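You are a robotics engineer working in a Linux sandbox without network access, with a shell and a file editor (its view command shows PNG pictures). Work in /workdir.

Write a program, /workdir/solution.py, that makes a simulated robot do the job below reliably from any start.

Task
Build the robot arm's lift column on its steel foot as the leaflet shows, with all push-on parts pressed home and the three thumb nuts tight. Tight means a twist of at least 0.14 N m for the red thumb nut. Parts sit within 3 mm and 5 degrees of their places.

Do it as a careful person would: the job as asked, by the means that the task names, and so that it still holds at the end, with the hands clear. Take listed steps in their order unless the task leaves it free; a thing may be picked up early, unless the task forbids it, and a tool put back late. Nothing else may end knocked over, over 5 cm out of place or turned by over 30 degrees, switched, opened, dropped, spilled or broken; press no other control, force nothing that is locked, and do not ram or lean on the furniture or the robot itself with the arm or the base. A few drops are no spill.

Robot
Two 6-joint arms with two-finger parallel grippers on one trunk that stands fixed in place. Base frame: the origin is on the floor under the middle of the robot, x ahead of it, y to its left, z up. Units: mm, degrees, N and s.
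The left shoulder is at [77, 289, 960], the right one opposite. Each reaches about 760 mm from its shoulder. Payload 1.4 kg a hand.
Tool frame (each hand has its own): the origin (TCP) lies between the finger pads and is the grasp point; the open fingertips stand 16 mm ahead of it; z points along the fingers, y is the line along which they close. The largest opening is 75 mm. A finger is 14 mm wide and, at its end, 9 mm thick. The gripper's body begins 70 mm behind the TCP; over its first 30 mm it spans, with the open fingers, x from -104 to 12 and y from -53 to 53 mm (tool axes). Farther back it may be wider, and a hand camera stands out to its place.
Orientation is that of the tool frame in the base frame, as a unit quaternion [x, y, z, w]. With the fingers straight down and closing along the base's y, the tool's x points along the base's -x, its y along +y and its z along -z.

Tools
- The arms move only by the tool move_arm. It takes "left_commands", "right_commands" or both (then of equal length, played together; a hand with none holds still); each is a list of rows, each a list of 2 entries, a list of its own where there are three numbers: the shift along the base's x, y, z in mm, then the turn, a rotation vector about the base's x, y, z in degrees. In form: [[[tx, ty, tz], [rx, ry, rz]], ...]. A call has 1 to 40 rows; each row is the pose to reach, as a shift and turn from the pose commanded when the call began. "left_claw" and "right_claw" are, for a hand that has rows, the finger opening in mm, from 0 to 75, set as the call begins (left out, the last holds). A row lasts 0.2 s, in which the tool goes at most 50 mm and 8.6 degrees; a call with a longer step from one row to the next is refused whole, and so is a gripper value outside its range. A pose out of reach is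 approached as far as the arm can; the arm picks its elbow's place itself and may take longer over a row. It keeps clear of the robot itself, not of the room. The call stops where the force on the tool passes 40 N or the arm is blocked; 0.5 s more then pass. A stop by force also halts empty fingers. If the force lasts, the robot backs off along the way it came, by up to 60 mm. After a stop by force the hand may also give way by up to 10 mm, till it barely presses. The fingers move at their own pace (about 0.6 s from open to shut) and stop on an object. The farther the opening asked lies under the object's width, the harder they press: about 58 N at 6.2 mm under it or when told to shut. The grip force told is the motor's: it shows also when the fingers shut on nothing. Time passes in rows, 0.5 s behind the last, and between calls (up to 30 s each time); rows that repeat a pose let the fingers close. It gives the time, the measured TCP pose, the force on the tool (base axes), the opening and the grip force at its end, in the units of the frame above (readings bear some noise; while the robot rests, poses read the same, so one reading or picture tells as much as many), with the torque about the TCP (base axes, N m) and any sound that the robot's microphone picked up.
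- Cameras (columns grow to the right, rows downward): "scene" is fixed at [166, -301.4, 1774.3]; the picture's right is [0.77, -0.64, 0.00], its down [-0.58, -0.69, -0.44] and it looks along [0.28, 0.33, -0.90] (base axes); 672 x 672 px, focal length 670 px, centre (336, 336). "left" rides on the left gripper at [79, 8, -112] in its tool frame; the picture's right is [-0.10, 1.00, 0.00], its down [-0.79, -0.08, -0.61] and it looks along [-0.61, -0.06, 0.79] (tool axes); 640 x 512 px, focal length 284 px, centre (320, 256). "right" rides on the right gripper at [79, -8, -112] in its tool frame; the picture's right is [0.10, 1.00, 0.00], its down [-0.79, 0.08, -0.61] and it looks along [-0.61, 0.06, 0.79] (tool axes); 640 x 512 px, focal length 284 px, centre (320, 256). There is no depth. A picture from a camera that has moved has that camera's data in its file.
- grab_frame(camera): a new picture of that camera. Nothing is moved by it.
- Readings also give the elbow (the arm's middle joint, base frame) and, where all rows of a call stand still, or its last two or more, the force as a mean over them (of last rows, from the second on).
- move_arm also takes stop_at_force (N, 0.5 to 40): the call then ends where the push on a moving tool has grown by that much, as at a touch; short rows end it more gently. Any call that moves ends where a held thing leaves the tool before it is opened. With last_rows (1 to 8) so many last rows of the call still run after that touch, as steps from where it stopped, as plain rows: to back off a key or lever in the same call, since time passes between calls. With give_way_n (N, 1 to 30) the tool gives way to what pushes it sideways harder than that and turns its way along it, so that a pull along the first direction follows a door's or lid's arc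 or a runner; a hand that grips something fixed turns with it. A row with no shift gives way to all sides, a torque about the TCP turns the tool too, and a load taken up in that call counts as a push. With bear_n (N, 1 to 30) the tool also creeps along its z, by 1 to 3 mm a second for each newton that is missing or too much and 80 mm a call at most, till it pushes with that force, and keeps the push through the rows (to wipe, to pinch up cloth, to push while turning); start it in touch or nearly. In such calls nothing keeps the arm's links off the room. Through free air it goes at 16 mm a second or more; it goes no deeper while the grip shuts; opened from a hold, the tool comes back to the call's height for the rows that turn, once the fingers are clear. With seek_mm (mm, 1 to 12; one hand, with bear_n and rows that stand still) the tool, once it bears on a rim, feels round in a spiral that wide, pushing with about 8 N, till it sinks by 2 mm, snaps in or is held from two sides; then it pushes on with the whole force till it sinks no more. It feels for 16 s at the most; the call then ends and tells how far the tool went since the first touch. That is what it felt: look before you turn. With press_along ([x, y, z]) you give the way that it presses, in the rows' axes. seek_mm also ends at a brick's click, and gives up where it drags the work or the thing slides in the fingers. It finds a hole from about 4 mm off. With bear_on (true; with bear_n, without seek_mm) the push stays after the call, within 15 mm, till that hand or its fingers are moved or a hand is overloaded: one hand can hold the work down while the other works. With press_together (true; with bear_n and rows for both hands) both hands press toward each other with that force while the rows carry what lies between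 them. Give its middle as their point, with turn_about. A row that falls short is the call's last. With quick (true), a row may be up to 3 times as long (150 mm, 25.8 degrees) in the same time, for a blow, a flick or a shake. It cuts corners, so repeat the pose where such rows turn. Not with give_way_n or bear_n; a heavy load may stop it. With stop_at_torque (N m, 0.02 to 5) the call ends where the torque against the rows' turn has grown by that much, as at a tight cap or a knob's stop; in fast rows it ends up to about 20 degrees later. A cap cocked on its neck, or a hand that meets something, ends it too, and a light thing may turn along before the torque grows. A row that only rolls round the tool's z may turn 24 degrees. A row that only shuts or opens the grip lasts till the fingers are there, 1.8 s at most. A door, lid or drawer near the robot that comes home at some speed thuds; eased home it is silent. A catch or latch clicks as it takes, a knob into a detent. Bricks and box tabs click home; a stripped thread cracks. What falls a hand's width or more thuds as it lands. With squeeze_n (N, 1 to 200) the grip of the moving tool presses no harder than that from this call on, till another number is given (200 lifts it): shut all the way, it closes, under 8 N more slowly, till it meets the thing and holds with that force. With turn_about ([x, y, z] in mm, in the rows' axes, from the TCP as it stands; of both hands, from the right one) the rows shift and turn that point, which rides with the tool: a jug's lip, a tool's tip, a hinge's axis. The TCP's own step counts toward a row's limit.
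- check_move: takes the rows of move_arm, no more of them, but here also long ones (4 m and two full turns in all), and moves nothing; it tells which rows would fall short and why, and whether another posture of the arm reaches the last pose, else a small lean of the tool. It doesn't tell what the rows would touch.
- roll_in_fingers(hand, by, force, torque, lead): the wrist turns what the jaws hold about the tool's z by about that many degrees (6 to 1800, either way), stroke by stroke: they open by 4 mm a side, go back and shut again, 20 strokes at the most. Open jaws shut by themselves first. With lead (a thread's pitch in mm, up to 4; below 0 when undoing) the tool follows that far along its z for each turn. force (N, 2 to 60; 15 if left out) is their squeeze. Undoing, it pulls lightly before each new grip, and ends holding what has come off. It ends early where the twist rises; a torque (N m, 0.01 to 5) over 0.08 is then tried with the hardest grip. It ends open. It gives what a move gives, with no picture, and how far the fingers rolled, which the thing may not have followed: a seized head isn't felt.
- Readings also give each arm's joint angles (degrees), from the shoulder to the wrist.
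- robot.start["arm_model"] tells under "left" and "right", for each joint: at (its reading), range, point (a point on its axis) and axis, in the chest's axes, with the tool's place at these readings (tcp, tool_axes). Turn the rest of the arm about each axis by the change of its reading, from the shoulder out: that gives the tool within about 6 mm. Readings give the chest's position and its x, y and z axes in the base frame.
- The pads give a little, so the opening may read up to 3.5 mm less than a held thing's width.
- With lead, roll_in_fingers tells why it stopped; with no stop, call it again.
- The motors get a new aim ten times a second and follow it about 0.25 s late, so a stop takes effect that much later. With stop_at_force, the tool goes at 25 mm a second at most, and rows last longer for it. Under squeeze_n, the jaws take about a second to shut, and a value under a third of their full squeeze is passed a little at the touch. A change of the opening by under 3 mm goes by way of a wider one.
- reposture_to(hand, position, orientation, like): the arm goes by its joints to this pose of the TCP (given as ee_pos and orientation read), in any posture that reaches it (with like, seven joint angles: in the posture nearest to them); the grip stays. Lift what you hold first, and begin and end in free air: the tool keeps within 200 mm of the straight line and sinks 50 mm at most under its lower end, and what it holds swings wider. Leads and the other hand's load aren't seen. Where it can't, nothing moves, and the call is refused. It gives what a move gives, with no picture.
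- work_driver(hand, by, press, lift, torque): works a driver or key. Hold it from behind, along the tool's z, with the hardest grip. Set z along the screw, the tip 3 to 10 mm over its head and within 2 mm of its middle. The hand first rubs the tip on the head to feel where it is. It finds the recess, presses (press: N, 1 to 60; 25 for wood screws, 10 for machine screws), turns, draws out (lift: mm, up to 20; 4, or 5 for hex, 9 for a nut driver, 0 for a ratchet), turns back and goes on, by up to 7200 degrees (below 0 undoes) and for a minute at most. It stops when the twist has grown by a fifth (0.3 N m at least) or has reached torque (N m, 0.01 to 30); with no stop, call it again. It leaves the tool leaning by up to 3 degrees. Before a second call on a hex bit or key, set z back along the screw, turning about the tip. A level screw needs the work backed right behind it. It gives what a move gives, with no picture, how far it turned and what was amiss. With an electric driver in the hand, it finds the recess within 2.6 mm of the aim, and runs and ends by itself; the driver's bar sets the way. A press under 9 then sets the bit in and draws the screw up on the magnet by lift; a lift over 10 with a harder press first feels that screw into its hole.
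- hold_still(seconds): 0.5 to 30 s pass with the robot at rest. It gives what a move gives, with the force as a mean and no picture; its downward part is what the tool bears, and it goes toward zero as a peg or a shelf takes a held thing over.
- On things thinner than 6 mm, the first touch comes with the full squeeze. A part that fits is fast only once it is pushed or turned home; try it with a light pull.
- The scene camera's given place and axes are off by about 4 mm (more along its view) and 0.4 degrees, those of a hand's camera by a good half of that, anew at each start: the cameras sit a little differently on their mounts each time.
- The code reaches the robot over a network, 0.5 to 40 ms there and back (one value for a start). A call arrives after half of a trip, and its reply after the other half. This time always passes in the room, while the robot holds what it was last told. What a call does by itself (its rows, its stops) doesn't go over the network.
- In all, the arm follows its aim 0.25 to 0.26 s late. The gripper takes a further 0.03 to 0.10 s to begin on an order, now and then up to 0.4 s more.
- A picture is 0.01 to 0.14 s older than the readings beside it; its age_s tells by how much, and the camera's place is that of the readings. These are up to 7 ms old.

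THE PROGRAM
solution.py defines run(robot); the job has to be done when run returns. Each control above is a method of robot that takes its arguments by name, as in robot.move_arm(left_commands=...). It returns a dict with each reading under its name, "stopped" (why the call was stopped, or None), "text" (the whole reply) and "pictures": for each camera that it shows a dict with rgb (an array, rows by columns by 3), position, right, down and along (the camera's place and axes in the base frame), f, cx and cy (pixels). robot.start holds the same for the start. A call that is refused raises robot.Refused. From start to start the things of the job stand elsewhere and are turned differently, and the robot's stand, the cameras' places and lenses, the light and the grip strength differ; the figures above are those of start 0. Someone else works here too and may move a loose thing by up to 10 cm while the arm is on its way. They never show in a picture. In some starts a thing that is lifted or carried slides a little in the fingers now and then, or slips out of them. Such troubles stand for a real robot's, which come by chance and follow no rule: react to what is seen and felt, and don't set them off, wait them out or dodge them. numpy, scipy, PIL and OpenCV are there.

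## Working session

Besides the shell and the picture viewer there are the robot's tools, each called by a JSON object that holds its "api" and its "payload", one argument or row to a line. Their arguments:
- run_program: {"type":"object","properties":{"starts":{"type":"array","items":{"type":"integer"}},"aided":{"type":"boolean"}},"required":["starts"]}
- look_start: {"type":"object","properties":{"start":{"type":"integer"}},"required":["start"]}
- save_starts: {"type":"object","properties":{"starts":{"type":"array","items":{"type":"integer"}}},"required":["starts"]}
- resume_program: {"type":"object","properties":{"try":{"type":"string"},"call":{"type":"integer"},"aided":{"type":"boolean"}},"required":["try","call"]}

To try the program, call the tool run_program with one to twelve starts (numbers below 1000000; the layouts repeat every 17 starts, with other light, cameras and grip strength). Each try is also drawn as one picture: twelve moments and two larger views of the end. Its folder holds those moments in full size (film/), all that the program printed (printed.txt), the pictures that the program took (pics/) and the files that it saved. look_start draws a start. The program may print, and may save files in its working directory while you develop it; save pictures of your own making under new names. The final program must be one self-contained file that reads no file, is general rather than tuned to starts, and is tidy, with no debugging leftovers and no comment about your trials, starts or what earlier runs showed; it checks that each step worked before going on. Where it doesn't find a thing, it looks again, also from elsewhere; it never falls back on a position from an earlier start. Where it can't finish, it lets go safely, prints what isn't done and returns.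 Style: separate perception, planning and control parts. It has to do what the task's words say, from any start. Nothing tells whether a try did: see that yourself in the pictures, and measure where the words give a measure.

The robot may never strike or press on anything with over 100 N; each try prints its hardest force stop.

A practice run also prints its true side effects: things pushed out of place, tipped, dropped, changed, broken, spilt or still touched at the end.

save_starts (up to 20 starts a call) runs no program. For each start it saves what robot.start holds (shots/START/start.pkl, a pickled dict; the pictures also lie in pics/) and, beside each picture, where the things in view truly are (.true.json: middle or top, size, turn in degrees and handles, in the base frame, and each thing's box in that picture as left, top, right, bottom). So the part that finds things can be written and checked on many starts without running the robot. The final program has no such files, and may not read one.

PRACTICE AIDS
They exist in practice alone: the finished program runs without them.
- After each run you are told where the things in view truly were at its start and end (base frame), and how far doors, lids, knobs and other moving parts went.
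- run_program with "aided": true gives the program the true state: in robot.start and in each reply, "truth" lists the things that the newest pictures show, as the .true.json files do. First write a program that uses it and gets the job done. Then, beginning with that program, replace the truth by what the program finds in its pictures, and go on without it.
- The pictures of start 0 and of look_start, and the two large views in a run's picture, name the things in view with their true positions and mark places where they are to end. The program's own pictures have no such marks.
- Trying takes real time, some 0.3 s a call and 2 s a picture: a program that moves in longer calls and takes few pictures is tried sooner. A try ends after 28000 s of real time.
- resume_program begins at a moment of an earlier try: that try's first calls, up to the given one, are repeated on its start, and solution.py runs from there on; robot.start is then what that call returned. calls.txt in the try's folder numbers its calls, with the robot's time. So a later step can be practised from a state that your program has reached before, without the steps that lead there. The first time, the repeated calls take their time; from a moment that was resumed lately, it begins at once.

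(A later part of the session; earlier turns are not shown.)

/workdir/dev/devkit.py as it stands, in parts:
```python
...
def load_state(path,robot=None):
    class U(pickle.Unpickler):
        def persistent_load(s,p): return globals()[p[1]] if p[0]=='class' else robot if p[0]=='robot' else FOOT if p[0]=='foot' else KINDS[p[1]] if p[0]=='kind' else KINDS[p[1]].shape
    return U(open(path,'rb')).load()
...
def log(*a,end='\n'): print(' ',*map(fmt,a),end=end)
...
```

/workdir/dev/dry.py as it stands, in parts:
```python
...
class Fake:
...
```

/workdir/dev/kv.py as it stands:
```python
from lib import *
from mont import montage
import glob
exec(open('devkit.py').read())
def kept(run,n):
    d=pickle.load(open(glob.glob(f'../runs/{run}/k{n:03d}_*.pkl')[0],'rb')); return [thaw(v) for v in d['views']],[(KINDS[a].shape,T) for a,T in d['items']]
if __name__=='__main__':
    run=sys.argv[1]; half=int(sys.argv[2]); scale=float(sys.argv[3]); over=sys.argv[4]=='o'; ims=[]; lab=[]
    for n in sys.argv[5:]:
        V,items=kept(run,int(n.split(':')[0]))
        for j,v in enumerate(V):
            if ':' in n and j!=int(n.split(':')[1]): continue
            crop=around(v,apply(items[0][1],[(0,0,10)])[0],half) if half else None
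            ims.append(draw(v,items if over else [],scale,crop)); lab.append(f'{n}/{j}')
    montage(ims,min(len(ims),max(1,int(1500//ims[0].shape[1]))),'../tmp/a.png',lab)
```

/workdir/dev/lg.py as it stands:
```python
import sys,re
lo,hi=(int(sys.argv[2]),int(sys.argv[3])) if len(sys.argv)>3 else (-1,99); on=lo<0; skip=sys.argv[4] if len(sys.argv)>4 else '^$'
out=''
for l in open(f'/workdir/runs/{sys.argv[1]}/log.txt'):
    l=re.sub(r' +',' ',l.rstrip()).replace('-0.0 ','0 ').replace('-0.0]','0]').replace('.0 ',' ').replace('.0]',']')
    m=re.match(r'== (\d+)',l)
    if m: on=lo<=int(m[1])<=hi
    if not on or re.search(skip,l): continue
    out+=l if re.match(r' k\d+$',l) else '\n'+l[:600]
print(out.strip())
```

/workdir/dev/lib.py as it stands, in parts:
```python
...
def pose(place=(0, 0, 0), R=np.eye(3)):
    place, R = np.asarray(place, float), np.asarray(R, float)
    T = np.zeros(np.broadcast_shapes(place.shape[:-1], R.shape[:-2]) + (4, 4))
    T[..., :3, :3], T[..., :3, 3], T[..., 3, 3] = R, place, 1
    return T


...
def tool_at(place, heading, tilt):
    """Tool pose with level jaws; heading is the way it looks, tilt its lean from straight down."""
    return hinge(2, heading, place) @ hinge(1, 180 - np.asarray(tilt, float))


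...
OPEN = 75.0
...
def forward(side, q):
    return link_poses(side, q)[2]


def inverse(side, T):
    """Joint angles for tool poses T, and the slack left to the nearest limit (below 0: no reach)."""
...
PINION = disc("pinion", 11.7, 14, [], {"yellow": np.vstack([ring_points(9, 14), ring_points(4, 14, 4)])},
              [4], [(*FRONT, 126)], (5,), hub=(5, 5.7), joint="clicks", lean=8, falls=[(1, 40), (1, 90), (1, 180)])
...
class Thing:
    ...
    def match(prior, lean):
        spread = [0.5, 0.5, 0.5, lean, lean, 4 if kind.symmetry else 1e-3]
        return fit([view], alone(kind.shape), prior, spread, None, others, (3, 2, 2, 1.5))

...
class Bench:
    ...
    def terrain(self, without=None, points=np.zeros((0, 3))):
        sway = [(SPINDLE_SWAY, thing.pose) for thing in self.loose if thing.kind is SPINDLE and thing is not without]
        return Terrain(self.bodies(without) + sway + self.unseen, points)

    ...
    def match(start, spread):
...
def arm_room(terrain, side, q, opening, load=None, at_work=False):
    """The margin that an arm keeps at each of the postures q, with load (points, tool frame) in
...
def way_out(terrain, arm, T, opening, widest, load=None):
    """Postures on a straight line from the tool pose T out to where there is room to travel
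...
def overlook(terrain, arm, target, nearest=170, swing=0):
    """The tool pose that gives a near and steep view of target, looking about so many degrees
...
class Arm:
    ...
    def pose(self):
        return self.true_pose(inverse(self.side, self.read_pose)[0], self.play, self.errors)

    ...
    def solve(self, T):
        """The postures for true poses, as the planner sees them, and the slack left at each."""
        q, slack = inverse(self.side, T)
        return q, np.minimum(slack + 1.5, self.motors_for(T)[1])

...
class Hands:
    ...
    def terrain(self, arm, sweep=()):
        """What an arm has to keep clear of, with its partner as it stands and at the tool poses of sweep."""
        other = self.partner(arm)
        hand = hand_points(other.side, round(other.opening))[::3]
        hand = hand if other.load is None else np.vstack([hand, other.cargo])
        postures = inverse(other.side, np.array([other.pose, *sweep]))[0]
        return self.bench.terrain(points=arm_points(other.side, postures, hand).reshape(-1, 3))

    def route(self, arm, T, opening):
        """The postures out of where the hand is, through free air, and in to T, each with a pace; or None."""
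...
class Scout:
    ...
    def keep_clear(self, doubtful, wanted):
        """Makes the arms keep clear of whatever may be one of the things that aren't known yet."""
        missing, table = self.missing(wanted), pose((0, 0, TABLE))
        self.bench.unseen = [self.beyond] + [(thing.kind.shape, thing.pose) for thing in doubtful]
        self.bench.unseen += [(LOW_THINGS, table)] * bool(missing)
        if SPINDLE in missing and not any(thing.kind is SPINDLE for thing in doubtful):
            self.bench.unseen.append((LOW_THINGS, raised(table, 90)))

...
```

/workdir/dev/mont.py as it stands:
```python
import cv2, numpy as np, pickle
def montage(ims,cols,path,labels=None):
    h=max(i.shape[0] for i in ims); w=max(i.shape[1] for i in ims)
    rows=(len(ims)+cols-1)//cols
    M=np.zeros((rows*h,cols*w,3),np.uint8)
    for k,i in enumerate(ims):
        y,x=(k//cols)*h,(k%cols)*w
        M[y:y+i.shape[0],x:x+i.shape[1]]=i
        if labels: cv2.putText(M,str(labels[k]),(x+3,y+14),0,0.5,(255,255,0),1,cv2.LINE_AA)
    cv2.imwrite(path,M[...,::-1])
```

```bash
cd /workdir/dev; python lg.py 033_start110 8 13 | cut -c1-260 | head -120
```

```text
== 8 rod bearing (0, 58, 93) call 252 t 453.2 cpu 143
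 plan True left merit 26 tilt 45 grip (0,0,24) 18.6 drop 0 stroke 0 slant 0 t 453.2 rod bearing
 pick fit 0.80 [0.2 -2.4 0.1 -0.1 -0.4 0] k44
 pick fit 0.72 [-0.5 0.4 -0.1 0.1 0.2 0] k45
 hold [-0.4 0 -0.8 0 0 0]
 shut c260 F [-2.8 2.1 1] w 17.5
 SLIP at [521. 46. 976.] stopped in row 17 (left hand): the held thing left the tool; the commanded pose is now the measured one c262 F [4.6 -1.3 2.6] w 0.10 stopped in row 17 (left hand): the held thing left thud
 foot 0.76 179 [2.3 -3.9 0.9 -0.9 -0.1 0.4] ([448 60 838],-90.0,0)
 foot 0.00 0 [0 0 0 0 0 0] ([448 60 838],-90.0,0)
 foot 0.69 1458 [-0.1 0.3 0.4 -0.1 -0.1 0] ([448 60 838],-90.0,0)
 TROUBLE Slipped('it slipped out of the fingers') fit_part:2507>put_on:2484>run:2089>travel:1869>run:1756>drive:1767>send:1743>take:1716
 fallen (aring,0.61,[345.1 -43.5 742]) ( 1 71,0.50,[344.4 -46.7 741.6]) ( 1 90,0.47,[565.1 287.6 752]) ( 1 90,0.47,[351.8 -50.4 741.9])
 fallen (aring,0.76,[345.6 -39.2 741.7]) ( 1 90,0.50,[529.2 55.7 850.4]) ( 1 71,0.48,[437.5 -162 741.8]) ( 1 71,0.48,[342.2 -35.5 741.9])
 plan True left merit 26.7 tilt 45 grip (0,0,24) 18.6 drop 0 stroke 0 slant 0 t 509.4 rod bearing
 pick fit 0.69 [-0.9 -1.7 -0.9 -0.3 0 0] k46
 pick fit 0.64 [0.2 0.4 -0.6 -0.1 0 0] k47
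 hold [0.8 0 0.4 0 0.5 0]
 shut c280 F [-0.8 0.2 0.8] w 17.2 thud
 vantage 0.48 10
 anchor (0.69,0.82) [0.2 0.8 1.1] [-1.4 0.5 0.6] held 0.64 [0 0.4 1.3 -0.1 -0.2 0] slid 0.65 [-0.1 0.4 1.3 -0.1 -0.5 0] k48
 off [-1.3 0.8 10.2 0.1 0.3 0] truth ([-1 1],[112 148],0,0)
 anchor (0.65,0.83) [0.2 2.1 0.4] [-1.4 0.5 0.7] held 0.68 [0.4 0.4 1.2 -0.1 0 0] slid 0.67 [0.4 0.4 1.2 -0.1 0 0] k49
 off [-0.8 0 0.2 0 0.6 0] truth ([-1 0],[103 139],0,0)
 93:93 [0.6 0] 0.10 ; 87:86 [0.9 0.4] 0.20 ; 76:76.3 [0.7 1.3] -0.30 ; 21:22.5 [0.9 1.3] 0.20 ; 10:10.4 [0.4 1.2] 0.70 ; -2:-0.3 [0.7 1.2] 4.8 ; anchor (0.64,0.75) [-0.1 0.7 0.8] [-1.5 0.8 0.5] k50
 on column -0.30 [0.6 0.4 -0.3 0.2 -0.3 0] 0.69 0.77 366
 seen at -0.35 0.73 truth ([0 0],[0 36],0,0)
 foot 0.64 1009 [0.8 -1.2 -0.5 -0.5 -0.1 -0.2] ([448 60 838],-90.0,0)
== 9 rod bearing (58, 0, 93) call 300 t 564 cpu 183
 plan True right merit 28.6 tilt 32 grip (0,0,24) 18.6 drop 0 stroke 0 slant 0 t 564 rod bearing
 pick fit 0.80 [1.4 2 1 -0.1 -0.3 0] k51
 pick fit 0.64 [0.3 0.3 -0.2 0.1 -0.4 0] k52
 hold [0.7 0 0.7 0 -0.5 0]
 shut c308 F [1.1 -0.5 0.5] w 17.0
 vantage 0.60 9
 anchor (0.66,0.69) [-0.9 -1.1 -0.3] [-0.8 -2.1 2.4] held 0.58 [1.9 0.6 -0.8 0.1 0 0] slid 0.56 [2.5 0.8 -0.4 -0.3 1.7 0] k53
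 off [0.9 -2.1 8.5 -0.2 -0.2 0] truth ([2 1],[111 148],0,1)
 anchor (0.65,0.69) [-0.8 -1.7 -0.4] [-0.6 -2.1 2.4] held 0.65 [1.8 0.3 -0.5 -0.2 -0.9 0] slid 0.64 [1.8 0.3 -0.5 -0.2 -1.2 0] k54
 off [0.5 0.3 -0.1 -0.3 -1.2 0] truth ([-1 -1],[102 139],0,1)
 anchor (0.64,0.69) [-1.5 -1.5 -1.4] [-0.6 -2.1 2.3] held 0.62 [1.5 0 -0.2 -0.1 -1.5 0] slid 0.61 [1.5 0 -0.3 0 -2 0] k55
 off [0.1 0.7 -0.1 0.4 -1.2 0] truth ([-1 -1],[103 140],0,1)
 anchor (0.65,0.72) [-0.8 -1.8 -0.4] [-0.7 -2.1 2.3] held 0.65 [1.9 0.3 -0.6 -0.3 -0.8 0] slid 0.59 [2.2 0.4 0 -0.6 1.8 0] k56
 off [0.1 0.2 1.1 -0.3 0.9 0] truth ([0 0],[104 141],0,2)
 93:91 [-1 0] -0.40 ; 87:85.9 [-0.5 -0.6] -0.30 ; 76:77 [0.6 0.9] -1.00 ; 21:21.4 [0.2 0.7] 0.50 ; 10:10.5 [0.5 0.5] 0.30 ; -2:-0.1 [0.7 0.1] 4.6 ; anchor (0.66,0.66) [-0.5 -1.9 -1.8] [-0.9 -2.4 1.8] k57
 on column -1.00 [0.1 -0.3 -0.4 0 -0.8 0] 0.73 0.59 294
 seen at -0.37 0.65 truth ([0 0],[0 36],0,0)
 foot 0.59 369 [-1.4 -2 -1.1 -0.6 -0.2 -0.1] ([448 60 838],-90.0,0)
== 10 rod bearing (-58, 0, 93) call 336 t 612.5 cpu 192
 plan True left merit 27.1 tilt 39 grip (0,0,24) 18.6 drop 0 stroke 0 slant 0 t 612.5 rod bearing
 pick fit 0.11 [0.9 6.6 0.7 0 0 0] k58
 TROUBLE Trouble("it isn't where it was") fit_part:2503>pick:2418>lose:2395
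 plan True right merit 26.6 tilt 51 grip (0,0,24) 18.6 drop 0 stroke 0 slant 0 t 654.4 rod bearing
 pick fit 0.40 [-0.3 -1.7 -1.4 0 0.1 0] k59
 pick fit 0.37 [-0.5 -1.4 -2.3 0.2 0.1 0] k60
 hold [-0.8 0 -0.2 0 0.1 0]
 shut c359 F [-0.7 -0.9 0.3] w 0.10
 TROUBLE Trouble('the fingers have missed it') fit_part:2503>pick:2440>lose:2395
 fallen ( 1 71,0.67,[439.2 -157.8 740.1]) (g 1 0,0.62,[572.4 -7.4 747]) ( 1 90,0.54,[413.8 84.7 749.3]) ( 1 90,0.54,[580.6 304.6 752.3])
 plan True right merit 104.8 tilt -15 grip (8.2,0.00,13.7) 18.6 drop 0 stroke 0 slant 0 t 801.5 fallen rod bearing 1 71
 pick fit 0.71 [0 1.7 -0.5 -0.5 -1.4 -1] k61
 pick fit 0.67 [-0.8 -1.5 -0.6 -0.7 -1.1 -0.6] k62
 hold [-0.3 0 -0.2 0 -4.4 0]
 shut c461 F [-3.3 -0.4 1.1] w 17.6
 set down c465 d [1.3 0.1] F [-1.1 -0.1 2.2] w 17.6
 fallen (aring,0.65,[444.7 -152.8 741.4]) ( 1 71,0.49,[443.5 -154.5 741.5]) ( 1 71,0.49,[448.5 -150.3 742.1]) ( 1 90,0.46,[447.1 -154.6 741.7])
 fallen (aring,0.82,[444.8 -152.8 741.4]) (aring,0.63,[448.1 -152.1 742]) ( 1 71,0.50,[448.6 -150.3 742.1]) ( 1 90,0.49,[451.7 -157.2 741.8])
 plan True left merit 27.7 tilt 32 grip (0,0,29) 18.6 drop 0 stroke 0 slant 0 t 874.9 rod bearing
 pick fit 0.72 [-0.4 0.4 -0.6 -0.2 -0.1 0] k63
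 pick fit 0.64 [-0.1 -0.1 -0.4 -0.1 -0.4 0] k64
 hold [-0.8 0 0.2 0 -0.5 0]
 shut c479 F [0.9 -0.4 2] w 17.6
 vantage 0.58 9
 anchor (0.66,0.76) [0.8 0.6 0.2] [1.1 0.2 0.9] held 0.66 [0.6 0 1 -0.4 -1 0] slid 0.62 [1.3 -0.1 1.1 -0.2 1.2 0] k65
 off [-0.5 0.6 8.9 -0.6 -0.7 0] truth ([-1 -1],[111 148],0,179)
 anchor (0.64,0.71) [0.7 0.6 0.2] [1.2 0.7 0.7] held 0.66 [1.3 -0.1 0.2 -0.2 0.4 0] slid 0.62 [1.7 0.1 1 -0.4 1.8 0] k66
 off [-0.2 -1 0.7 -0.1 1.2 0] truth ([1 -1],[103 140],0,178)
 anchor (0.64,0.75) [0.4 0.3 -0.1] [1.3 0.9 1.2] held 0.67 [1.2 0 0.4 -0.4 -0.1 0] slid 0.67 [1.2 0 0.4 -0.4 -0.1 0] k67
 off [0 -0.2 -1.2 -0.1 -0.4 0] truth ([0 0],[102 138],0,179)
 93:93.9 [-1.5 -0.2] 1.40 ; 87:88.3 [-1.2 0.1] 0.70 ; 76:78.5 [0.1 0.1] 0.50 ; 21:23.9 [0.4 0.2] 0.40 ; 10:12.4 [0.3 0.2] 0.80 ; -2:0.3 [0.7 0.4] 0.50 ; bear 10 at -2.1 c498 d [-0.7 1.1] F [-1.7 1 5.2] w 17.6
 anchor (0.62,0.72) [-0.2 0.4 -0.5] [1.6 0 0.5] k68
 on column -0.30 [0.1 0 0.3 -0.4 -1.9 0] 0.69 1.00 326
 seen at 0.30 0.83 truth ([0 0],[0 36],0,180)
 foot 0.63 1956 [0.5 -1 0.3 -0.3 -0.1 0] ([448 60 838],-90.0,0)
== 11 servo (0, -52, 99) call 504 t 931.1 cpu 299
 plan True left merit 29.8 tilt 39 grip (0,0,13) 23 drop 0 stroke 0 slant 0 t 931.1 servo
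 pick fit 0.77 [-0.4 -0.4 -0.7 0 0.1 1.1] k69
 pick fit 0.56 [0.7 -0.1 -0.7 -0.1 0 -3.9] k70
 hold [0 0.7 0.3 0.2 0 0]
 shut c513 F [0.3 1.2 2.6] w 21.5
 vantage 0.37 6
 anchor (0.68,0.72) [-0.7 0.1 -0.1] [-0.7 -0.5 1] held 0.77 [0.8 0.1 0.3 0.1 -0.3 -0.1] slid 0.76 [0.8 0.1 0.3 0.1 -0.3 -0.1] k71
 off [0.3 -0.1 10.9 0.8 0.1 -0.2] truth ([0 0],[25 57],-2,0)
 anchor (0.69,0.72) [-0.1 0.9 -0.3] [-0.5 -0.3 1] held 0.73 [0.9 0.1 -0.1 0 0.3 -0.1] slid 0.74 [0.9 0.1 -0.1 0 0.4 -0.1] k72
 off [-0.2 0.4 0.1 -0.7 -0.3 -0.1] truth ([-1 1],[14 46],-2,1)
 4:5.8 [-0.1 0.5] 4.9 ; -2:-0.2 [0.2 0.6] 1.60 ; anchor (0.70,0.71) [0.1 1.2 -1] [-0.2 0 1] k73
 on column -1.00 [0.3 -0.4 -0.7 0.3 0.2 0] 0.79 0.36 152
 seen at -0.67 0.53 truth ([0 0],[0 32],-1,0)
 foot 0.69 1771 [1.1 -0.5 0.1 -0.1 0 0] ([448 60 838],-90.0,0)
== 12 pinion (0, -52, 126) call 531 t 971.3 cpu 309
 plan True right merit 28.8 tilt -18 grip (0,0,4) 23.4 drop 0 stroke 0 slant 0 t 971.3 pinion
 pick fit 0.33 [1.3 3.8 0.5 -1.2 -1.3 0] k74
 TROUBLE Trouble("it isn't where it was") fit_part:2503>pick:2418>lose:2395
 fallen
 fallen
ERR Failure("it can't be found") run:2649>fit_part:2495>stock:2476 t 982.2
```

```bash
cd /workdir/dev; python lg.py 033_start94 0 4 'anchor|off |vantage|on column|foot ' | cut -c1-240 | head -90; tail -5 ../runs/033_start110/calls.txt; python kv.py 033_start110 110 1.6 o 58 59 60 74
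```

```text
== 0 stepper motor (0, 0, 8) call 55 t 149.5 cpu 90
 plan False left merit 20.3 tilt 0 grip (0,0,26) 42 drop 0 stroke 0 slant 0 t 149.5 stepper motor
 pick fit 0.75 [-1.2 0.8 -0.8 -0.1 -0.2 -0.2] k1
 pick fit 0.75 [0.8 -0.4 0 0 -0.1 -0.1] k2
 hold [-0.1 0 0.5 0 -0.3 0]
 shut c62 F [0.7 -0.5 0.1] w 41.7
 set down c66 d [-0.1 0.5] F [-1 2.6 1] w 41.7 stopped in row 5 (left hand): the force on the too
 plan True right merit 26.3 tilt -21 grip (0,-14,24) 42 drop 0 stroke 0 slant 0 t 189.5 stepper motor
 pick fit 0.88 [3.1 -0.7 0.3 0.1 0.1 0.4] k3
 pick fit 0.87 [-0.2 0 -0.4 0 0.2 -0.1] k4
 hold [0 -0.5 -0.2 -0.1 0 0]
 shut c76 F [0.5 -0.4 0.4] w 41.5
 CUT c78 F [1.4 4.4 -1] w 41.5
 TROUBLE Trouble('the right arm was stopped: row 26 (row 26: joint 4 at its end (1 is at the shoulder); short by 18 mm and 6 degrees)') fit_part:2507>put_on:2484>run:2089>travel:1873
 set down c83 d [-1.2 0.5] F [-0.5 -0.6 1] w 41.5
 plan True right merit 25.6 tilt -21 grip (0,-14,29) 42 drop 0 stroke 0 slant 0 t 233 stepper motor
 pick fit 0.86 [0.2 -0.2 0.3 -0.1 0.2 -0.3] k5
 pick fit 0.87 [0.1 -0.7 -0.5 0.1 0.1 0] k6
 hold [0 0 -0.1 0.1 0 0]
 shut c91 F [-1 -0.3 0.8] w 41.4 k7 k8
 5:7.1 [-0.2 0.2] -1.30 ; -2:0.5 [-0.2 -0.2] -1.40 ; bear 10 at -3.3 c105 d [-1.4 -1.2] F [0 2.9 4.6] w 41.4
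 seen at -0.68 0.82 truth ([0.8 -0.5],[0 60],0,0)
== 1 limit switch (0, -52, 56) call 111 t 276.1 cpu 125
 plan False left merit 14.9 tilt -10 grip (5,0,13.5) 6.9 drop 0 stroke 0 slant 0 t 276.1 limit switch
 TROUBLE Trouble('there is no free way') fit_part:2503>pick:2412>park:1878>travel:1863
 plan False left merit 11.9 tilt -10 grip (5,0,13.5) 6.9 drop 0 stroke 0 slant 0 t 288.7 limit switch
 TROUBLE Trouble('there is no free way') fit_part:2503>pick:2412>park:1878>travel:1863
 plan False left merit 10.4 tilt -10 grip (0,0,13.5) 6.9 drop 0 stroke 0 slant 0 t 288.7 limit switch
 TROUBLE Trouble('there is no free way') fit_part:2503>pick:2412>park:1878>travel:1863
 plan False left merit 8.9 tilt -10 grip (5,0,13.5) 6.9 drop 0 stroke 0 slant 0 t 288.7 limit switch
 TROUBLE Trouble('there is no free way') fit_part:2503>pick:2412>park:1878>travel:1863
 plan False left merit 7.4 tilt -10 grip (0,0,13.5) 6.9 drop 0 stroke 0 slant 0 t 288.7 limit switch
 TROUBLE Trouble('there is no free way') fit_part:2503>pick:2412>park:1878>travel:1863
 plan True right merit 20.9 tilt 32 grip (0,0,13.5) 6.9 drop 0 stroke 0 slant -16 t 288.7 limit switch
 pick fit 0.78 [-0.2 2.6 -0.3 0.1 0 0.3] k10
 pick fit 0.76 [0.1 -0.1 -0.7 0.2 0 0.3] k11
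 hold [0 0 -1.8 0 0.2 0]
 shut c120 F [0.1 -0.7 0.3] w 5.8 k12 k13
 0:4.2 [-0.2 0.9] 9.7 ; bear 6 at -0.7 c130 d [-0.9 -0.7] F [0.9 -0.8 7.4] w 5.8 snap
 seen at -0.16 0.80 snap truth ([0 0],[0 26],0,0)
== 2 shaft coupler (0, 0, 56) call 136 t 348.2 cpu 173
 plan True right merit 27 tilt -21 grip (0,0,16) 18.7 drop 0 stroke 0 slant 0 t 348.2 shaft coupler
 pick fit 0.89 [-0.5 0.4 -0.3 -0.1 0 0] k15
 pick fit 0.88 [0.1 0 -0.3 -0.1 0.1 0] k16
 hold [0.3 0 -0.3 0 0 0]
 shut c144 F [-0.4 0.1 0.3] w 17.7 snap
 TROUBLE Trouble('there is no free way') fit_part:2507>put_on:2484>run:2089>travel:1863
 set down c154 d [-1.4 -0.1] F [3.4 1.2 3.4] w 17.7 snap
 plan True right merit 24 tilt -21 grip (0,0,16) 18.7 drop 0 stroke 0 slant 0 t 395 shaft coupler
 pick fit 0.87 [0.7 0 -0.1 -0.1 0 0] k17
 pick fit 0.86 [0.2 -0.5 -0.3 -0.1 0 0] k18
 hold [-0.2 0 0.5 0 -0.1 0]
 shut c162 F [-1.8 -0.7 0.4] w 17.7 snap
 TROUBLE Trouble('there is no free way') fit_part:2507>put_on:2484>run:2089>travel:1863
 set down c172 d [0.3 0.4] F [5 1.6 3.4] w 17.7 snap
 plan True right merit 23 tilt -15 grip (0,0,10) 18.7 drop 0 stroke 0 slant 0 t 430.8 shaft coupler
 pick fit 0.92 [1.1 0.1 0.1 0 -0.1 0] k19
 pick fit 0.88 [0.2 -0.6 -0.3 -0.1 0 0] k20
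 hold [0.8 0 0.3 0 -0.3 0]
 shut c180 F [-3.3 -1.1 0.6] w 17.7 snap k21 k22 k23
 6:5.7 [-0.1 0] 0.10 ; bear 6 at -0.8 c195 d [-0.4 -0.6] F [-0.4 -0.4 6.3] w 17.7 snap
 seen at 0.64 0.80 snap truth ([0.9 -1],[0 25],0,0)
== 3 spindle (0, 0, 69) call 201 t 468.9 cpu 197
 plan True left merit 32.8 tilt 8 grip (0,0,95) 8 drop 0 stroke 0 slant 0 t 468.9 spindle
 TROUBLE Trouble('there is no free way') fit_part:2503>pick:2412>park:1878>travel:1863
 plan True left merit 31.4 tilt 32 grip (0,0,95) 8 drop 0 stroke 0 slant 0 t 478.7 spindle
 TROUBLE Trouble('there is no free way') fit_part:2503>pick:2412>park:1878>travel:1863
 plan True right merit 31.3 tilt 32 grip (0,0,95) 8 drop 0 stroke 0 slant 0 t 478.7 spindle
 pick fit 0.92 [0.1 3.3 0.2 0.4 0.3 0] k25
 pick fit 0.89 [-0.2 -2.5 -0.9 -0.1 0.2 0] k26
 hold [1 0 0.4 0 0 0]
 shut c210 F [0.9 0.4 0.5] w 5.2 snap k27 k28
 6:5.9 [0.3 -0.3] 0.60 ; bear 6 at -1.4 c222 d [-1.2 -0.2] F [1.8 5.2 6.5] w 6.4 snap
 seen at -0.34 0.85 snap truth ([0.9 -1],[0 139],0,0)
== 4 bump stop (0, 58, 75) call 228 t 525.3 cpu 218
 plan True left merit 28.2 tilt 8 grip (0,0,2.5) 27.8 drop 60 stroke 0 slant 0 t 525.3 bump stop
 pick fit 0.91 [0.4 -0.3 0 0 -0.2 0] k30
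 pick fit 0.85 [-0.2 -1.2 -0.2 -0.1 -0.2 0] k31
 hold [-0.4 0 0 0 -0.3 0]
 shut c236 F [-3.2 4.2 0.8] w 26.6 k32 k33
 seen at 0.67 0.87 truth ([0.9 0],[0 16],0,0)
530 971.3 s grab_frame
531 972.9 s grab_frame
532 979.6 s move_arm
533 982.2 s move_arm
534 982.2 s grab_frame
```

View /workdir/tmp/a.png

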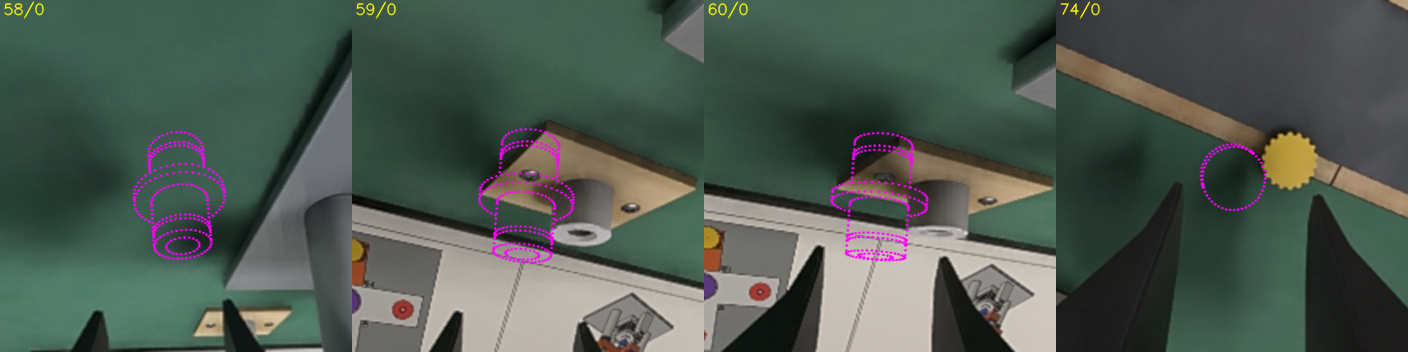

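```bash
cd /workdir/dev; cat > t64.py <<'E'
from dry import *
def load(p):
    d=pickle.load(open(f'../shots/0/start.pkl','rb')); R=Fake(d); S=load_state('../runs/'+p,R)[0]; return S
if __name__=='__main__':
    S=load('033_start110/error.pkl'); H=S.hands; b=H.bench
    for a in H.arms: print(a.name,a.pose[:3,3],a.posture,a.solve(a.pose)[1],a.opening)
    S.keep_clear([], {PINION:1})
    a=H.arms[1]; ter=H.terrain(a)
    print(arm_room(ter,a.side,a.posture,a.opening), arm_room(ter,a.side,a.posture,a.opening,at_work=True))
    out=way_out(ter,a,a.pose,a.opening,OPEN); print(len(out),forward(a.side,out[-1])[:3,3],arm_room(ter,a.side,out,OPEN))
    for sw in (0,45,-45):
        for x in H.arms:
            T=overlook(b.terrain(),x,np.array([597,-269,742.]),190,sw); print(x.name,None if T is None else (T[:3,3],H.route(x,T,OPEN) is not None))
    print(b.mat,[ (T[:3,3]) for s,T in b.fixtures])
    S=load('033_start94/state3.pkl'); H=S.hands; b=H.bench
    for a in H.arms:
        print(a.name,a.pose[:3,3],a.posture,a.solve(a.pose)[1],a.opening); ter=H.terrain(a)
        T=tool_at((270,470*a.side,1020),39*a.side,10)
        print(arm_room(ter,a.side,a.posture,a.opening), arm_room(ter,a.side,a.posture,a.opening,at_work=True), arm_room(ter,a.side,a.solve(T)[0],OPEN))
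        out=way_out(ter,a,a.pose,a.opening,OPEN); print(len(out),forward(a.side,out[-1])[:3,3],arm_room(ter,a.side,out,OPEN), H.route(a,T,OPEN) is not None)
E
python t64.py
```

```text
left [ 269.9   470.51 1020.6 ] [39.1   0.77 93.64 75.69 -0.03 -0.01] 13.81246369417164 75.0
right [ 590.92 -258.84  793.68] [12.08 74.04 31.56 75.   -9.59 95.55] -3.056373947273187 41.5
[-1] [-1]
1 [ 590.92 -258.84  793.68] [-1]
left (array([ 499.37, -177.97,  882.82]), False)
right (array([ 583.52, -263.84,  842.27]), False)
left (array([ 491.81, -186.82,  882.82]), False)
right (array([ 583.13, -265.03,  842.27]), False)
left (array([ 507.67, -169.8 ,  882.82]), False)
right (array([ 591.12, -255.82,  842.27]), False)
[[ 298. -254.]
 [ 844.  396.]] [array([652.76,  67.73, 742.  ]), array([590.05,  16.15, 742.01])]
left [350.08 350.1  958.47] [ 25.97  -1.54 114.69  59.28 -43.05 -78.56] 30.215360028609155 74.8
[13] [13] [24]
5 [350.08 350.1  986.47] [13 13 13 13 18] True
right [329.9  178.15 843.42] [ 69.39  66.64  36.93  72.45 -15.18 106.44] 5.3178365454729715 28.0
[2] [9] [18]
5 [303.99 180.31 853.82] [-1 -1  2  9 13] False
```

```bash
cd /workdir/dev; python lg.py 033_start98 7 8 | cut -c1-300 | head -40; python lg.py 033_start95 0 2 'anchor|off |vantage|on column|foot ' | cut -c1-300 | head -40;  python lg.py 033_start95 7 8 | cut -c1-300 | head -40; python lg.py 033_start95 14 15 | cut -c1-240; head -8 ../runs/033_start110/log.txt | cut -c1-400; head -8 ../runs/033_start95/log.txt | cut -c1-400
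```

```text
== 7 carriage (0, 0, 91) call 291 t 544.8 cpu 180
 plan True left merit 28.2 tilt 8 grip (0.00,37.7,3) 36.3 drop 45 stroke 0 slant 0 t 544.8 carriage
 pick fit 0.80 [0.3 0 0 0.3 -0.2 0.4] k41
 pick fit 0.75 [0.2 0.1 0.1 0 0 0] k42
 hold [0 -0.1 -0.2 0.2 0 0]
 shut c300 F [-0.1 -0.3 0.5] w 35.0
 vantage 0.97 8
 CUT c303 F [2 0.4 5.2] w 75.1 stopped in row 11 (right hand): the force on the t snap
 anchor (0.76) [-0.9 -0.6 -0.5] held 0.61 [0 0.1 0.7 0 -0.5 0.2] slid 0.59 [-0.1 0.1 0.8 0 -0.6 0.3] k43
 off [0 1 7.8 0.3 0.2 0.1] truth ([0.2 1],[129 149],0,0)
 anchor (0.75) [-0.5 -0.5 -0.3] held 0.61 [-0.1 0.1 0.7 0 -0.5 0.2] slid 0.62 [0 0.1 0.7 0 -0.5 0.2] k44
 off [0 0.4 1.5 -0.2 0.1 -0.1] truth ([0.1 0],[123 143],0,1)
 112:111.5 [-0.3 0.2] 0.90 ; 45:44.8 [-0.5 -0.3] 0.10 ; anchor (0.75) [-0.5 0.2 0] k45
 on column 1.10 [-0.3 0.6 0.5 0.5 -0.2 -0.1] 0.78 0.94 258
 seen at 0.46 0.86 truth ([0.2 1],[0 18],0,0)
 foot 0.70 734 [0.4 0.7 0.2 0 0 0.2] ([350 166 838],-86.0,0)
== 8 rod bearing (0, 58, 93) call 315 t 588.5 cpu 188
 plan True left merit 27 tilt -18 grip (0,0,24) 18.6 drop 0 stroke 0 slant 0 t 588.5 rod bearing
 pick fit 0.85 [-1 -0.3 0.1 -0.2 -0.1 0] k46
 pick fit 0.73 [1.1 0 0.2 0.2 -0.1 0] k47
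 hold [1.3 0 0.1 0 -0.4 0]
 shut c322 F [-0.2 0 0.1] w 17.5
 vantage 0.70 7
 anchor (0.76,0.80) [-0.3 0.7 -0.8] [0.3 0.1 1.1] held 0.69 [-0.1 0.3 -2.1 0.5 0.4 0] slid 0.70 [0.2 0.3 -2 0.1 4.3 0] k48
 off [2.2 -0.3 6.1 0.7 0.4 0] truth ([-1.2 1.2],[108 145],0,2)
 anchor (0.76,0.84) [-0.1 0.6 -0.8] [0.1 -0.1 0.5] held 0.69 [-0.4 0.4 -2.7 0.3 -0.2 0] slid 0.64 [0.4 0.4 -3.1 0.1 3.7 0] k49
 off [0.1 -0.2 -1 0.1 -0.6 0] truth ([1.7 0],[102 138],0,1)
 93:92.7 [-0.6 0.4] 0.20 ; 87:86.8 [-0.9 -0.1] 0.20 ; 76:76.5 [-1 -0.3] 1.00 ; 21:22 [-0.8 0.1] -0.20 ; 10:11.4 [-0.8 -0.1] 0.40 ; -2:0.1 [-0.8 -0.7] 2.8 ; bear 10 at -1.2 c338 d [-1 0.5] F [0.4 -0.3 9.4] w 17.0
 anchor (0.67,0.80) [0.2 1.3 -0.6] [0.2 -0.1 0.4] k50
 on column -1.00 [0.4 -0.1 -0.2 0.2 -1.2 0] 0.82 0.92 363
 seen at -0.15 0.87 truth ([0.7 0.1],[0 36],0,0)
 foot 0.67 1117 [1.4 -0.6 0.7 -0.2 -0.1 -0.2] ([350 166 838],-86.0,0)
== 0 stepper motor (0, 0, 8) call 87 t 142.8 cpu 60
 plan False left merit 17.7 tilt 8 grip (0,-7,24) 42 drop 0 stroke 0 slant 0 t 142.8 stepper motor
 pick fit 0.15 [-8 6.5 4 0 -0.1 1.5] k1
 TROUBLE Trouble("it isn't where it was") fit_part:2503>pick:2418>lose:2395
 plan True left merit 23.4 tilt 56 grip (0,0,24) 42 drop 0 stroke 0 slant 0 t 169.7 stepper motor
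 pick fit 0.84 [0.4 -0.9 -0.7 -0.3 0.3 -0.2] k2
 pick fit 0.83 [-0.4 0 -0.5 0 0 0.3] k3
 hold [0 -0.2 0 0.2 0 0]
 shut c98 F [-0.3 0.3 -0.9] w 41.9
 SLIP at [273. 35. 947.] None c103 F [2 -2.1 1] w 74.8
 TROUBLE Trouble('there is no free way') fit_part:2507>put_on:2484>run:2089>travel:1863
 plan True right merit 15.7 tilt 60 grip (0,0,42) 4.6 drop 0 stroke 0 slant 0 t 344.4 stepper motor
 pick fit 0.73 [1.7 0.6 -0.5 -0.5 0 0.5] k4
 pick fit 0.71 [-1.6 0.9 -0.3 0.3 -0.2 -0.5] k5
 hold [0 -0.3 -0.5 0.2 0 0]
 shut c210 F [-1.3 -1.4 0.8] w 4.2 k6 k7 k8
 seen at -0.61 0.84 truth ([0.1 0.5],[0 60],-1,0)
== 1 limit switch (0, -52, 56) call 229 t 413.2 cpu 161
 plan True right merit 26.3 tilt 32 grip (5,0,13.5) 6.9 drop 0 stroke 0 slant 0 t 413.2 limit switch
 pick fit 0.89 [0.1 0.3 0 0.2 0 1.5] k10
 pick fit 0.67 [0.2 0.3 -0.1 0 0 0] k11
 hold [-0.1 0 -0.3 0 -0.1 0]
 shut c237 F [-0.5 0.2 0.1] w 5.9 k12 k13
 0:2.2 [-0.6 0.9] 6.1 ; bear 6 at 1.7 c248 d [-0.8 0.5] F [0.6 -0.7 10.4] w 5.9
 bear 11 at 0.5 c249 d [-1.1 0.2] F [-2.3 -3.7 15.8] w 5.9
 0:2.3 [-0.3 1.1] 6 ; bear 6 at 1.3 c253 d [-1.1 0.7] F [-0.2 -1.7 14.9] w 5.9
 bear 11 at 0.7 c254 d [-0.9 0.5] F [-1.1 -2.7 15.9] w 5.9
 0:2 [-1.4 1.5] 7.9 ; bear 6 at 1.1 c258 d [-1.3 1] F [-2 -3 11.9] w 5.9
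 bear 11 at 0.4 c259 d [-1.3 0.8] F [-0.9 -2.2 16.8] w 5.9
 0:2.2 [0.1 0.4] 6.5 ; bear 6 at 1.4 c263 d [-0.6 0.2] F [0.1 -0.5 13.7] w 5.9
 bear 11 at 0.2 c264 d [-0.6 0.1] F [-1.4 -3.7 18] w 5.9 k14 k15
 0:2.2 [-0.4 -0.2] 5.5 ; bear 6 at 1.5 c275 d [-0.6 -0.5] F [1.8 -0.9 12.1] w 5.9
 bear 11 at 0.5 c276 d [-0.6 -1] F [-1.1 -2 15.8] w 5.9
 0:1.9 [-0.4 -0.7] 7.2 ; bear 6 at 0.8 c280 d [-0.4 -1.1] F [-1.2 -2.4 12.9] w 5.9
 bear 11 at 0.5 c281 d [-0.9 -0.9] F [-1.7 -2.6 15.6] w 5.9
 0:2.1 [-0.5 -0.4] 5.8 ; bear 6 at 1.1 c285 d [-0.6 -0.6] F [-0.5 -1.8 13.3] w 5.9
 bear 11 at 0.4 c286 d [-0.8 -1.2] F [0.3 -1.4 18.3] w 5.9
 0:1.9 [-0.5 -0.2] 7.4 ; bear 6 at 1 c290 d [-0.6 -0.1] F [-3.1 -3.6 13.3] w 5.9
 bear 11 at 0.4 c291 d [-0.5 -1.1] F [-1 -2.2 16.5] w 5.9 k16 k17 k18
 0:1.2 [-0.3 0] 1.50 ; bear 6 at -2 c303 d [0.5 -2.2] F [-1 0.4 2.7] w 5.9
== 7 carriage (0, 0, 91) call 511 t 836.2 cpu 237
 plan True left merit 27 tilt 16 grip (-37.7,0.00,3) 36.3 drop 45 stroke 0 slant 0 t 836.2 carriage
 pick fit 0.88 [1.8 -0.1 -0.1 -0.5 0.1 0.1] k50
 pick fit 0.82 [-0.9 0.5 -0.2 0 -0.2 0.3] k51
 hold [0.8 0 -0.5 0 -0.3 0]
 shut c519 F [-0.1 0.1 0.2] w 35.1
 vantage 0.83 8
 anchor (0.76,0.61) [-0.9 -0.5 0.1] [-0.4 -1.5 1.6] held 0.54 [-0.7 0.7 2.3 -0.8 0 -0.3] slid 0.54 [-0.7 0.7 2.3 -0.8 0 -0.3] k52
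 off [-0.2 -0.2 11.8 -0.4 0.4 -0.3] truth ([0 0],[131 151],0,1)
 anchor (0.74,0.60) [-0.6 0.5 -0.3] [-0.1 -1.4 0.1] held 0.60 [-0.2 0.3 1.7 -0.5 0.1 -0.1] slid 0.60 [-0.2 0.3 1.7 -0.5 0.1 -0.1] k53
 off [-0.4 -0.4 -1.3 0 0.4 0.3] truth ([-0.9 0],[119 139],1,1)
 112:111.8 [0.7 1.6] 0.00 ; 45:45.1 [0 1.7] 0.10 ; anchor (0.80,0.66) [-0.1 0.7 -0.4] [-0.2 -1.4 1.3] k54
 on column -0.30 [0.4 -0.8 0.4 0.1 0.1 -2.7] 0.83 1.00 528
 seen at 0.38 0.91 truth ([0.6 0],[0 18],-3,0)
 anchor (0.54) [0.7 -1.6 -1.2] 0:0.4 [-1.7 1.1] 1.10 ; straighten c541 d [-0.9 0.7] F [-0.2 -1.3 0.2] w 35.9
 anchor (0.51) [0.5 -1.1 -1.8] k55
 on column -0.30 [-1.2 -1.3 0.2 -0.2 0.7 0.8] 0.61 0.94 377
 askew [-1.2 -1.3 0.2 -0.2 0.7 0.8] truth ([0 -1],[0 18],0,0)
 foot 0.00 0 [0 0 0 0 0 0] ([348 10 838],-90.0,0)
 foot 0.51 1269 [-1.6 -0.8 0.7 0.2 -0.3 0.4] ([348 10 838],-90.0,0)
== 8 rod bearing (0, 58, 93) call 546 t 897.5 cpu 252
 plan True right merit 27.3 tilt -18 grip (0,0,24) 18.6 drop 0 stroke 0 slant 0 t 897.5 rod bearing
 pick fit 0.89 [-1.3 -0.7 -0.2 0.1 0 0] k56
 pick fit 0.82 [0.1 0.6 0.2 0 -0.1 0] k57
 hold [0.2 0 -0.6 0 -0.1 0]
 shut c553 F [-0.6 0.1 2] w 17.9
 vantage 0.82 12
 anchor (0.65,0.72) [0.4 -1 -1.3] [-1.3 0.6 1.5] held 0.60 [0.2 -0.3 2.9 0.1 0.8 0] slid 0.61 [0.4 -0.2 2.8 0.3 2.7 0] k58
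 off [2.6 0.2 9.6 0.3 0.4 0] truth ([3 1],[111 147],0,0)
 anchor (0.61,0.73) [0.7 -1.4 -0.7] [-1 0.9 1.9] held 0.59 [0.4 -0.4 1.7 0.1 1 0] slid 0.65 [0.7 -0.4 1.4 0.4 2.9 0] k59
 off [0.1 -0.2 -0.4 -0.1 0.1 0] truth ([0 0],[102 138],0,0)
 93:92.4 [0.2 0.6] 0.70 ; 87:87.6 [0.5 0.7] 0.90 ; 76:76.8 [0.4 0.3] 1.30 ; 21:22.1 [0 -0.1] 0.60 ; 10:10.7 [0 0.1] 0.40 ; -2:0.5 [0.3 -0.3] 2.9 ; bear 10 at -1.6 c569 d [-0.1 -1.1] F [1.3 -2.8 8.6] w 17.9
 anchor (0.54,0.70) [0.4 -1.2 -0.3] [-1.1 1 2] k60
 on column 0.40 [0.9 0.6 0 -0.2 -1.4 0] 0.76 0.93 355
 seen at 0.04 0.84 truth ([0 0],[0 36],0,0)
 foot 0.72 648 [0.4 -2.5 0.2 -0.7 -0.1 -0.2] ([348 10 838],-90.0,0)
== 14 ball bearing (0, 0, 185) call 739 t 1205.8 cpu 323
ERR Failure('it is out of reach') run:2649>fit_part:2501 t 1205.8
  spotted [445.3 46.1] -84.2
  spotted [478.9 65.4] -83.6
   19  | err [0.6 1.5]
== 0 stepper motor (0, 0, 8) call 31 t 77.7 cpu 41
  plan False left merit 17.9 tilt -21 grip (0,0,26) 42 drop 0 stroke 0 slant 0 t 77.7 stepper motor
  pick fit 0.84 [3.8 2.2 0.2 -0.3 -0.1 -0.5]
  k1
  pick fit 0.80 [-2.9 0.2 -0.7 -0.4 0.1 0.2]
  spotted [338.5 8.1] -93.5
  spotted [325.5 4.9] -93.6
   19 rod  73 0; ball 74 0 | err [0.4 2.4]
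   missed: [('stepper motor', [497.0, 149.0]), ('stepper motor', [511.0, 107.0])]
== 0 stepper motor (0, 0, 8) call 87 t 142.8 cpu 60
  plan False left merit 17.7 tilt 8 grip (0,-7,24) 42 drop 0 stroke 0 slant 0 t 142.8 stepper motor
  pick fit 0.15 [-8.0 6.5 4.0 -0.0 -0.1 1.5]
  k1
```

```bash
cd /workdir/dev; cat > t65.py <<'E'
from lib import *
import glob,re,pickle
np.set_printoptions(precision=1,suppress=True,linewidth=190)
rows=[]
for d in sorted(glob.glob('../runs/03[0-3]_*')):
    L=open(d+'/log.txt').read().split('\n')
    for i,l in enumerate(L):
        m=re.match(r'\s*pick fit ([\d.]+) \[(.*)\]',l)
        if m and not L[i-1].strip().startswith('k'):
            k=int(L[i+1].strip()[1:]); f=glob.glob(f'{d}/k{k:03d}_pick.pkl')
            if not f: continue
            p=pickle.load(open(f[0],'rb')); v=p['views'][0]; q,s=inverse(v['side'],v['tool']); g=np.array(m[2].split(),float)
            rows.append((q[2],d[8:],k,p['items'][0][0][:10],v['side'],q,float(s),float(m[1]),np.linalg.norm(g[:3])))
rows.sort(key=lambda r:r[0])
print(len(rows))
for r in rows[:32]: print(*r[1:5],r[5],round(r[6],1),r[7],round(r[8],1))
print()
for r in rows:
    if r[7]<0.45: print(*r[1:5],r[5],round(r[6],1),r[7],round(r[8],1))
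E
python t65.py
```

```text
384
033_start109 71 pinion -1 [22.8 74.  29.5 76.8 -0.   0.9] 1.6 0.77 6.5
033_start110 74 pinion -1 [12.1 73.4 32.9 74.2 -9.6 95.6] 3.9 0.33 4.0
032_start102 24 spindle -1 [25.4 61.9 33.7 51.9 -0.8 -1.4] 4.6 0.36 8.2
031_start83 1 stepper mo 1 [-13.5  72.3  35.1  54.  -48.4 -65.7] 5.7 0.35 0.6
032_start101 17 fallen lim -1 [ 35.5  72.3  35.7  44.8 -17.3 -30.7] 6.2 0.71 0.7
031_start84 68 pinion -1 [ -3.1  71.1  35.9  77.6   1.5 -20.6] 6.3 0.74 2.2
030_start80 64 servo 1 [-56.5  70.1  36.5  78.    3.  -35.1] 6.9 0.95 1.1
033_start110 33 bump stop 1 [-55.1  76.9  36.7  15.6   5.5   4.1] 7.1 0.79 4.9
031_start83 9 stepper mo 1 [-13.6  71.7  36.7  52.8 -48.2 -65. ] 7.1 0.35 1.4
032_start103 17 fallen lim -1 [ 1.4 69.9 36.9 66.3  5.1 37.5] 7.3 0.57 1.2
031_start83 7 stepper mo 1 [-13.6  70.7  38.1  51.5 -47.8 -64. ] 8.3 0.33 1.1
033_start110 1 stepper mo 1 [ -4.3  70.   38.1  68.8 -20.5  98.1] 8.4 0.84 4.4
031_start83 3 stepper mo 1 [-13.6  70.5  38.3  51.5 -47.8 -64.1] 8.5 0.33 1.2
032_start101 19 fallen lim -1 [ 35.4  70.9  38.3  43.8 -17.8 -31.1] 8.6 0.68 1.3
031_start83 8 stepper mo 1 [-13.5  70.6  38.3  51.7 -47.9 -64.7] 8.6 0.35 1.3
031_start83 10 stepper mo 1 [-13.6  70.2  38.8  50.9 -47.8 -63.6] 9.0 0.32 0.9
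031_start83 6 stepper mo 1 [-13.5  70.3  38.8  51.1 -48.1 -64.2] 9.0 0.39 0.8
031_start83 5 stepper mo 1 [-13.6  70.2  38.9  51.  -47.8 -63.7] 9.1 0.34 1.3
033_start109 104 thumb nut 1 [-16.8  73.3  39.3  56.8 -24.  114.8] 3.2 0.98 1.6
030_start80 9 limit swit 1 [-40.9  68.2  39.4  73.9   4.8 -72.1] 9.6 0.87 2.0
031_start83 4 stepper mo 1 [-13.5  70.   39.7  50.1 -48.  -63.7] 10.0 0.34 1.3
030_start78 78 top plate 1 [ 1.1 68.  39.9 73.2 15.9 93.5] 10.1 0.61 0.5
032_start101 29 servo -1 [ -0.9  67.1  40.2  57.2  -4.1 -12.4] 10.5 0.93 1.0
031_start83 2 stepper mo 1 [-13.5  69.8  40.2  49.9 -48.1 -63.6] 10.5 0.35 1.5
031_start84 40 carriage -1 [ 62.2  67.2  42.7  63.1  -3.2 -23.1] 13.1 0.65 1.6
032_start103 9 fallen bum -1 [  41.6   70.4   43.5   60.6   25.8 -102. ] 14.0 0.79 0.7
031_start88 103 thumb nut 1 [-53.6  66.5  43.6  70.   -0.3 -74. ] 14.2 0.88 1.6
030_start78 103 thumb nut -1 [  1.   67.3  43.7  68.9   5.  -96.8] 14.3 0.84 0.8
030_start78 64 servo 1 [-28.1  65.5  44.   70.3   0.2  16.9] 14.6 0.95 0.4
033_start91 1 stepper mo -1 [36.3 64.4 44.1 47.1  1.5  3. ] 14.7 0.79 1.8
033_start94 25 spindle -1 [44.  56.9 44.4 47.3  2.   3.3] 15.1 0.92 3.3
033_start110 18 spindle -1 [30.2 58.  45.3 38.9  3.9  4.7] 16.1 0.89 4.1

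033_start110 74 pinion -1 [12.1 73.4 32.9 74.2 -9.6 95.6] 3.9 0.33 4.0
032_start102 24 spindle -1 [25.4 61.9 33.7 51.9 -0.8 -1.4] 4.6 0.36 8.2
031_start83 1 stepper mo 1 [-13.5  72.3  35.1  54.  -48.4 -65.7] 5.7 0.35 0.6
031_start83 9 stepper mo 1 [-13.6  71.7  36.7  52.8 -48.2 -65. ] 7.1 0.35 1.4
031_start83 7 stepper mo 1 [-13.6  70.7  38.1  51.5 -47.8 -64. ] 8.3 0.33 1.1
031_start83 3 stepper mo 1 [-13.6  70.5  38.3  51.5 -47.8 -64.1] 8.5 0.33 1.2
031_start83 8 stepper mo 1 [-13.5  70.6  38.3  51.7 -47.9 -64.7] 8.6 0.35 1.3
031_start83 10 stepper mo 1 [-13.6  70.2  38.8  50.9 -47.8 -63.6] 9.0 0.32 0.9
031_start83 6 stepper mo 1 [-13.5  70.3  38.8  51.1 -48.1 -64.2] 9.0 0.39 0.8
031_start83 5 stepper mo 1 [-13.6  70.2  38.9  51.  -47.8 -63.7] 9.1 0.34 1.3
031_start83 4 stepper mo 1 [-13.5  70.   39.7  50.1 -48.  -63.7] 10.0 0.34 1.3
031_start83 2 stepper mo 1 [-13.5  69.8  40.2  49.9 -48.1 -63.6] 10.5 0.35 1.5
033_start91 13 shaft coup -1 [ 20.3  60.5  56.8  69.5 -13.5  62.8] 18.5 0.24 7.9
033_start94 35 bump stop 1 [-52.2  56.9  69.1  63.9 -18.6  62.4] 24.1 0.01 8.8
032_start102 3 fallen rod 1 [-14.7  50.5  73.9  55.6  14.8 -90. ] 28.0 0.11 10.8
033_start110 58 rod bearin 1 [-54.1  48.5  76.8  36.3  35.2  60.2] 39.8 0.11 6.7
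030_start78 1 stepper mo 1 [-15.4  46.4  76.9  48.2   1.3   8.6] 39.8 0.0 10.6
033_start95 1 stepper mo 1 [-15.5  45.4  78.3  48.4   0.9   9.4] 39.6 0.15 11.1
032_start103 21 fallen lim -1 [-4.2 46.8 83.2 26.2 21.9 40.5] 53.1 0.42 6.4
033_start110 59 rod bearin -1 [30.1 49.4 86.5 -6.4 -4.7 -3.6] 68.6 0.4 2.2
032_start102 18 shaft coup 1 [-48.6  46.8  92.6  56.8  25.5 -55.7] 31.2 0.43 5.3
031_start88 80 thumb nut -1 [  5.7  30.2 111.4  14.7  -2.5  -5.2] 63.6 0.0 7.6
030_start81 49 rod bearin -1 [ 33.7  14.2 132.4   1.4   1.3   2.2] 42.6 0.0 10.1
030_start79 57 rod bearin 1 [-30.2  10.  142.3  27.7 -18.3  90.1] 27.9 0.09 6.8
030_start71 8 limit swit -1 [ 16.5   4.9 147.7  36.3   4.7 -28.5] 27.3 0.0 10.6
031_start84 55 rod bearin -1 [ 15.2  15.  147.8 -33.9  -2.4  -2.1] 27.2 0.07 10.8
030_start71 10 limit swit -1 [ 16.5   4.5 147.8  36.4   4.6 -27.8] 27.2 0.0 10.6
030_start71 9 limit swit -1 [ 17.3   4.8 147.8  36.1   4.3 -28.2] 27.2 0.0 10.6
```

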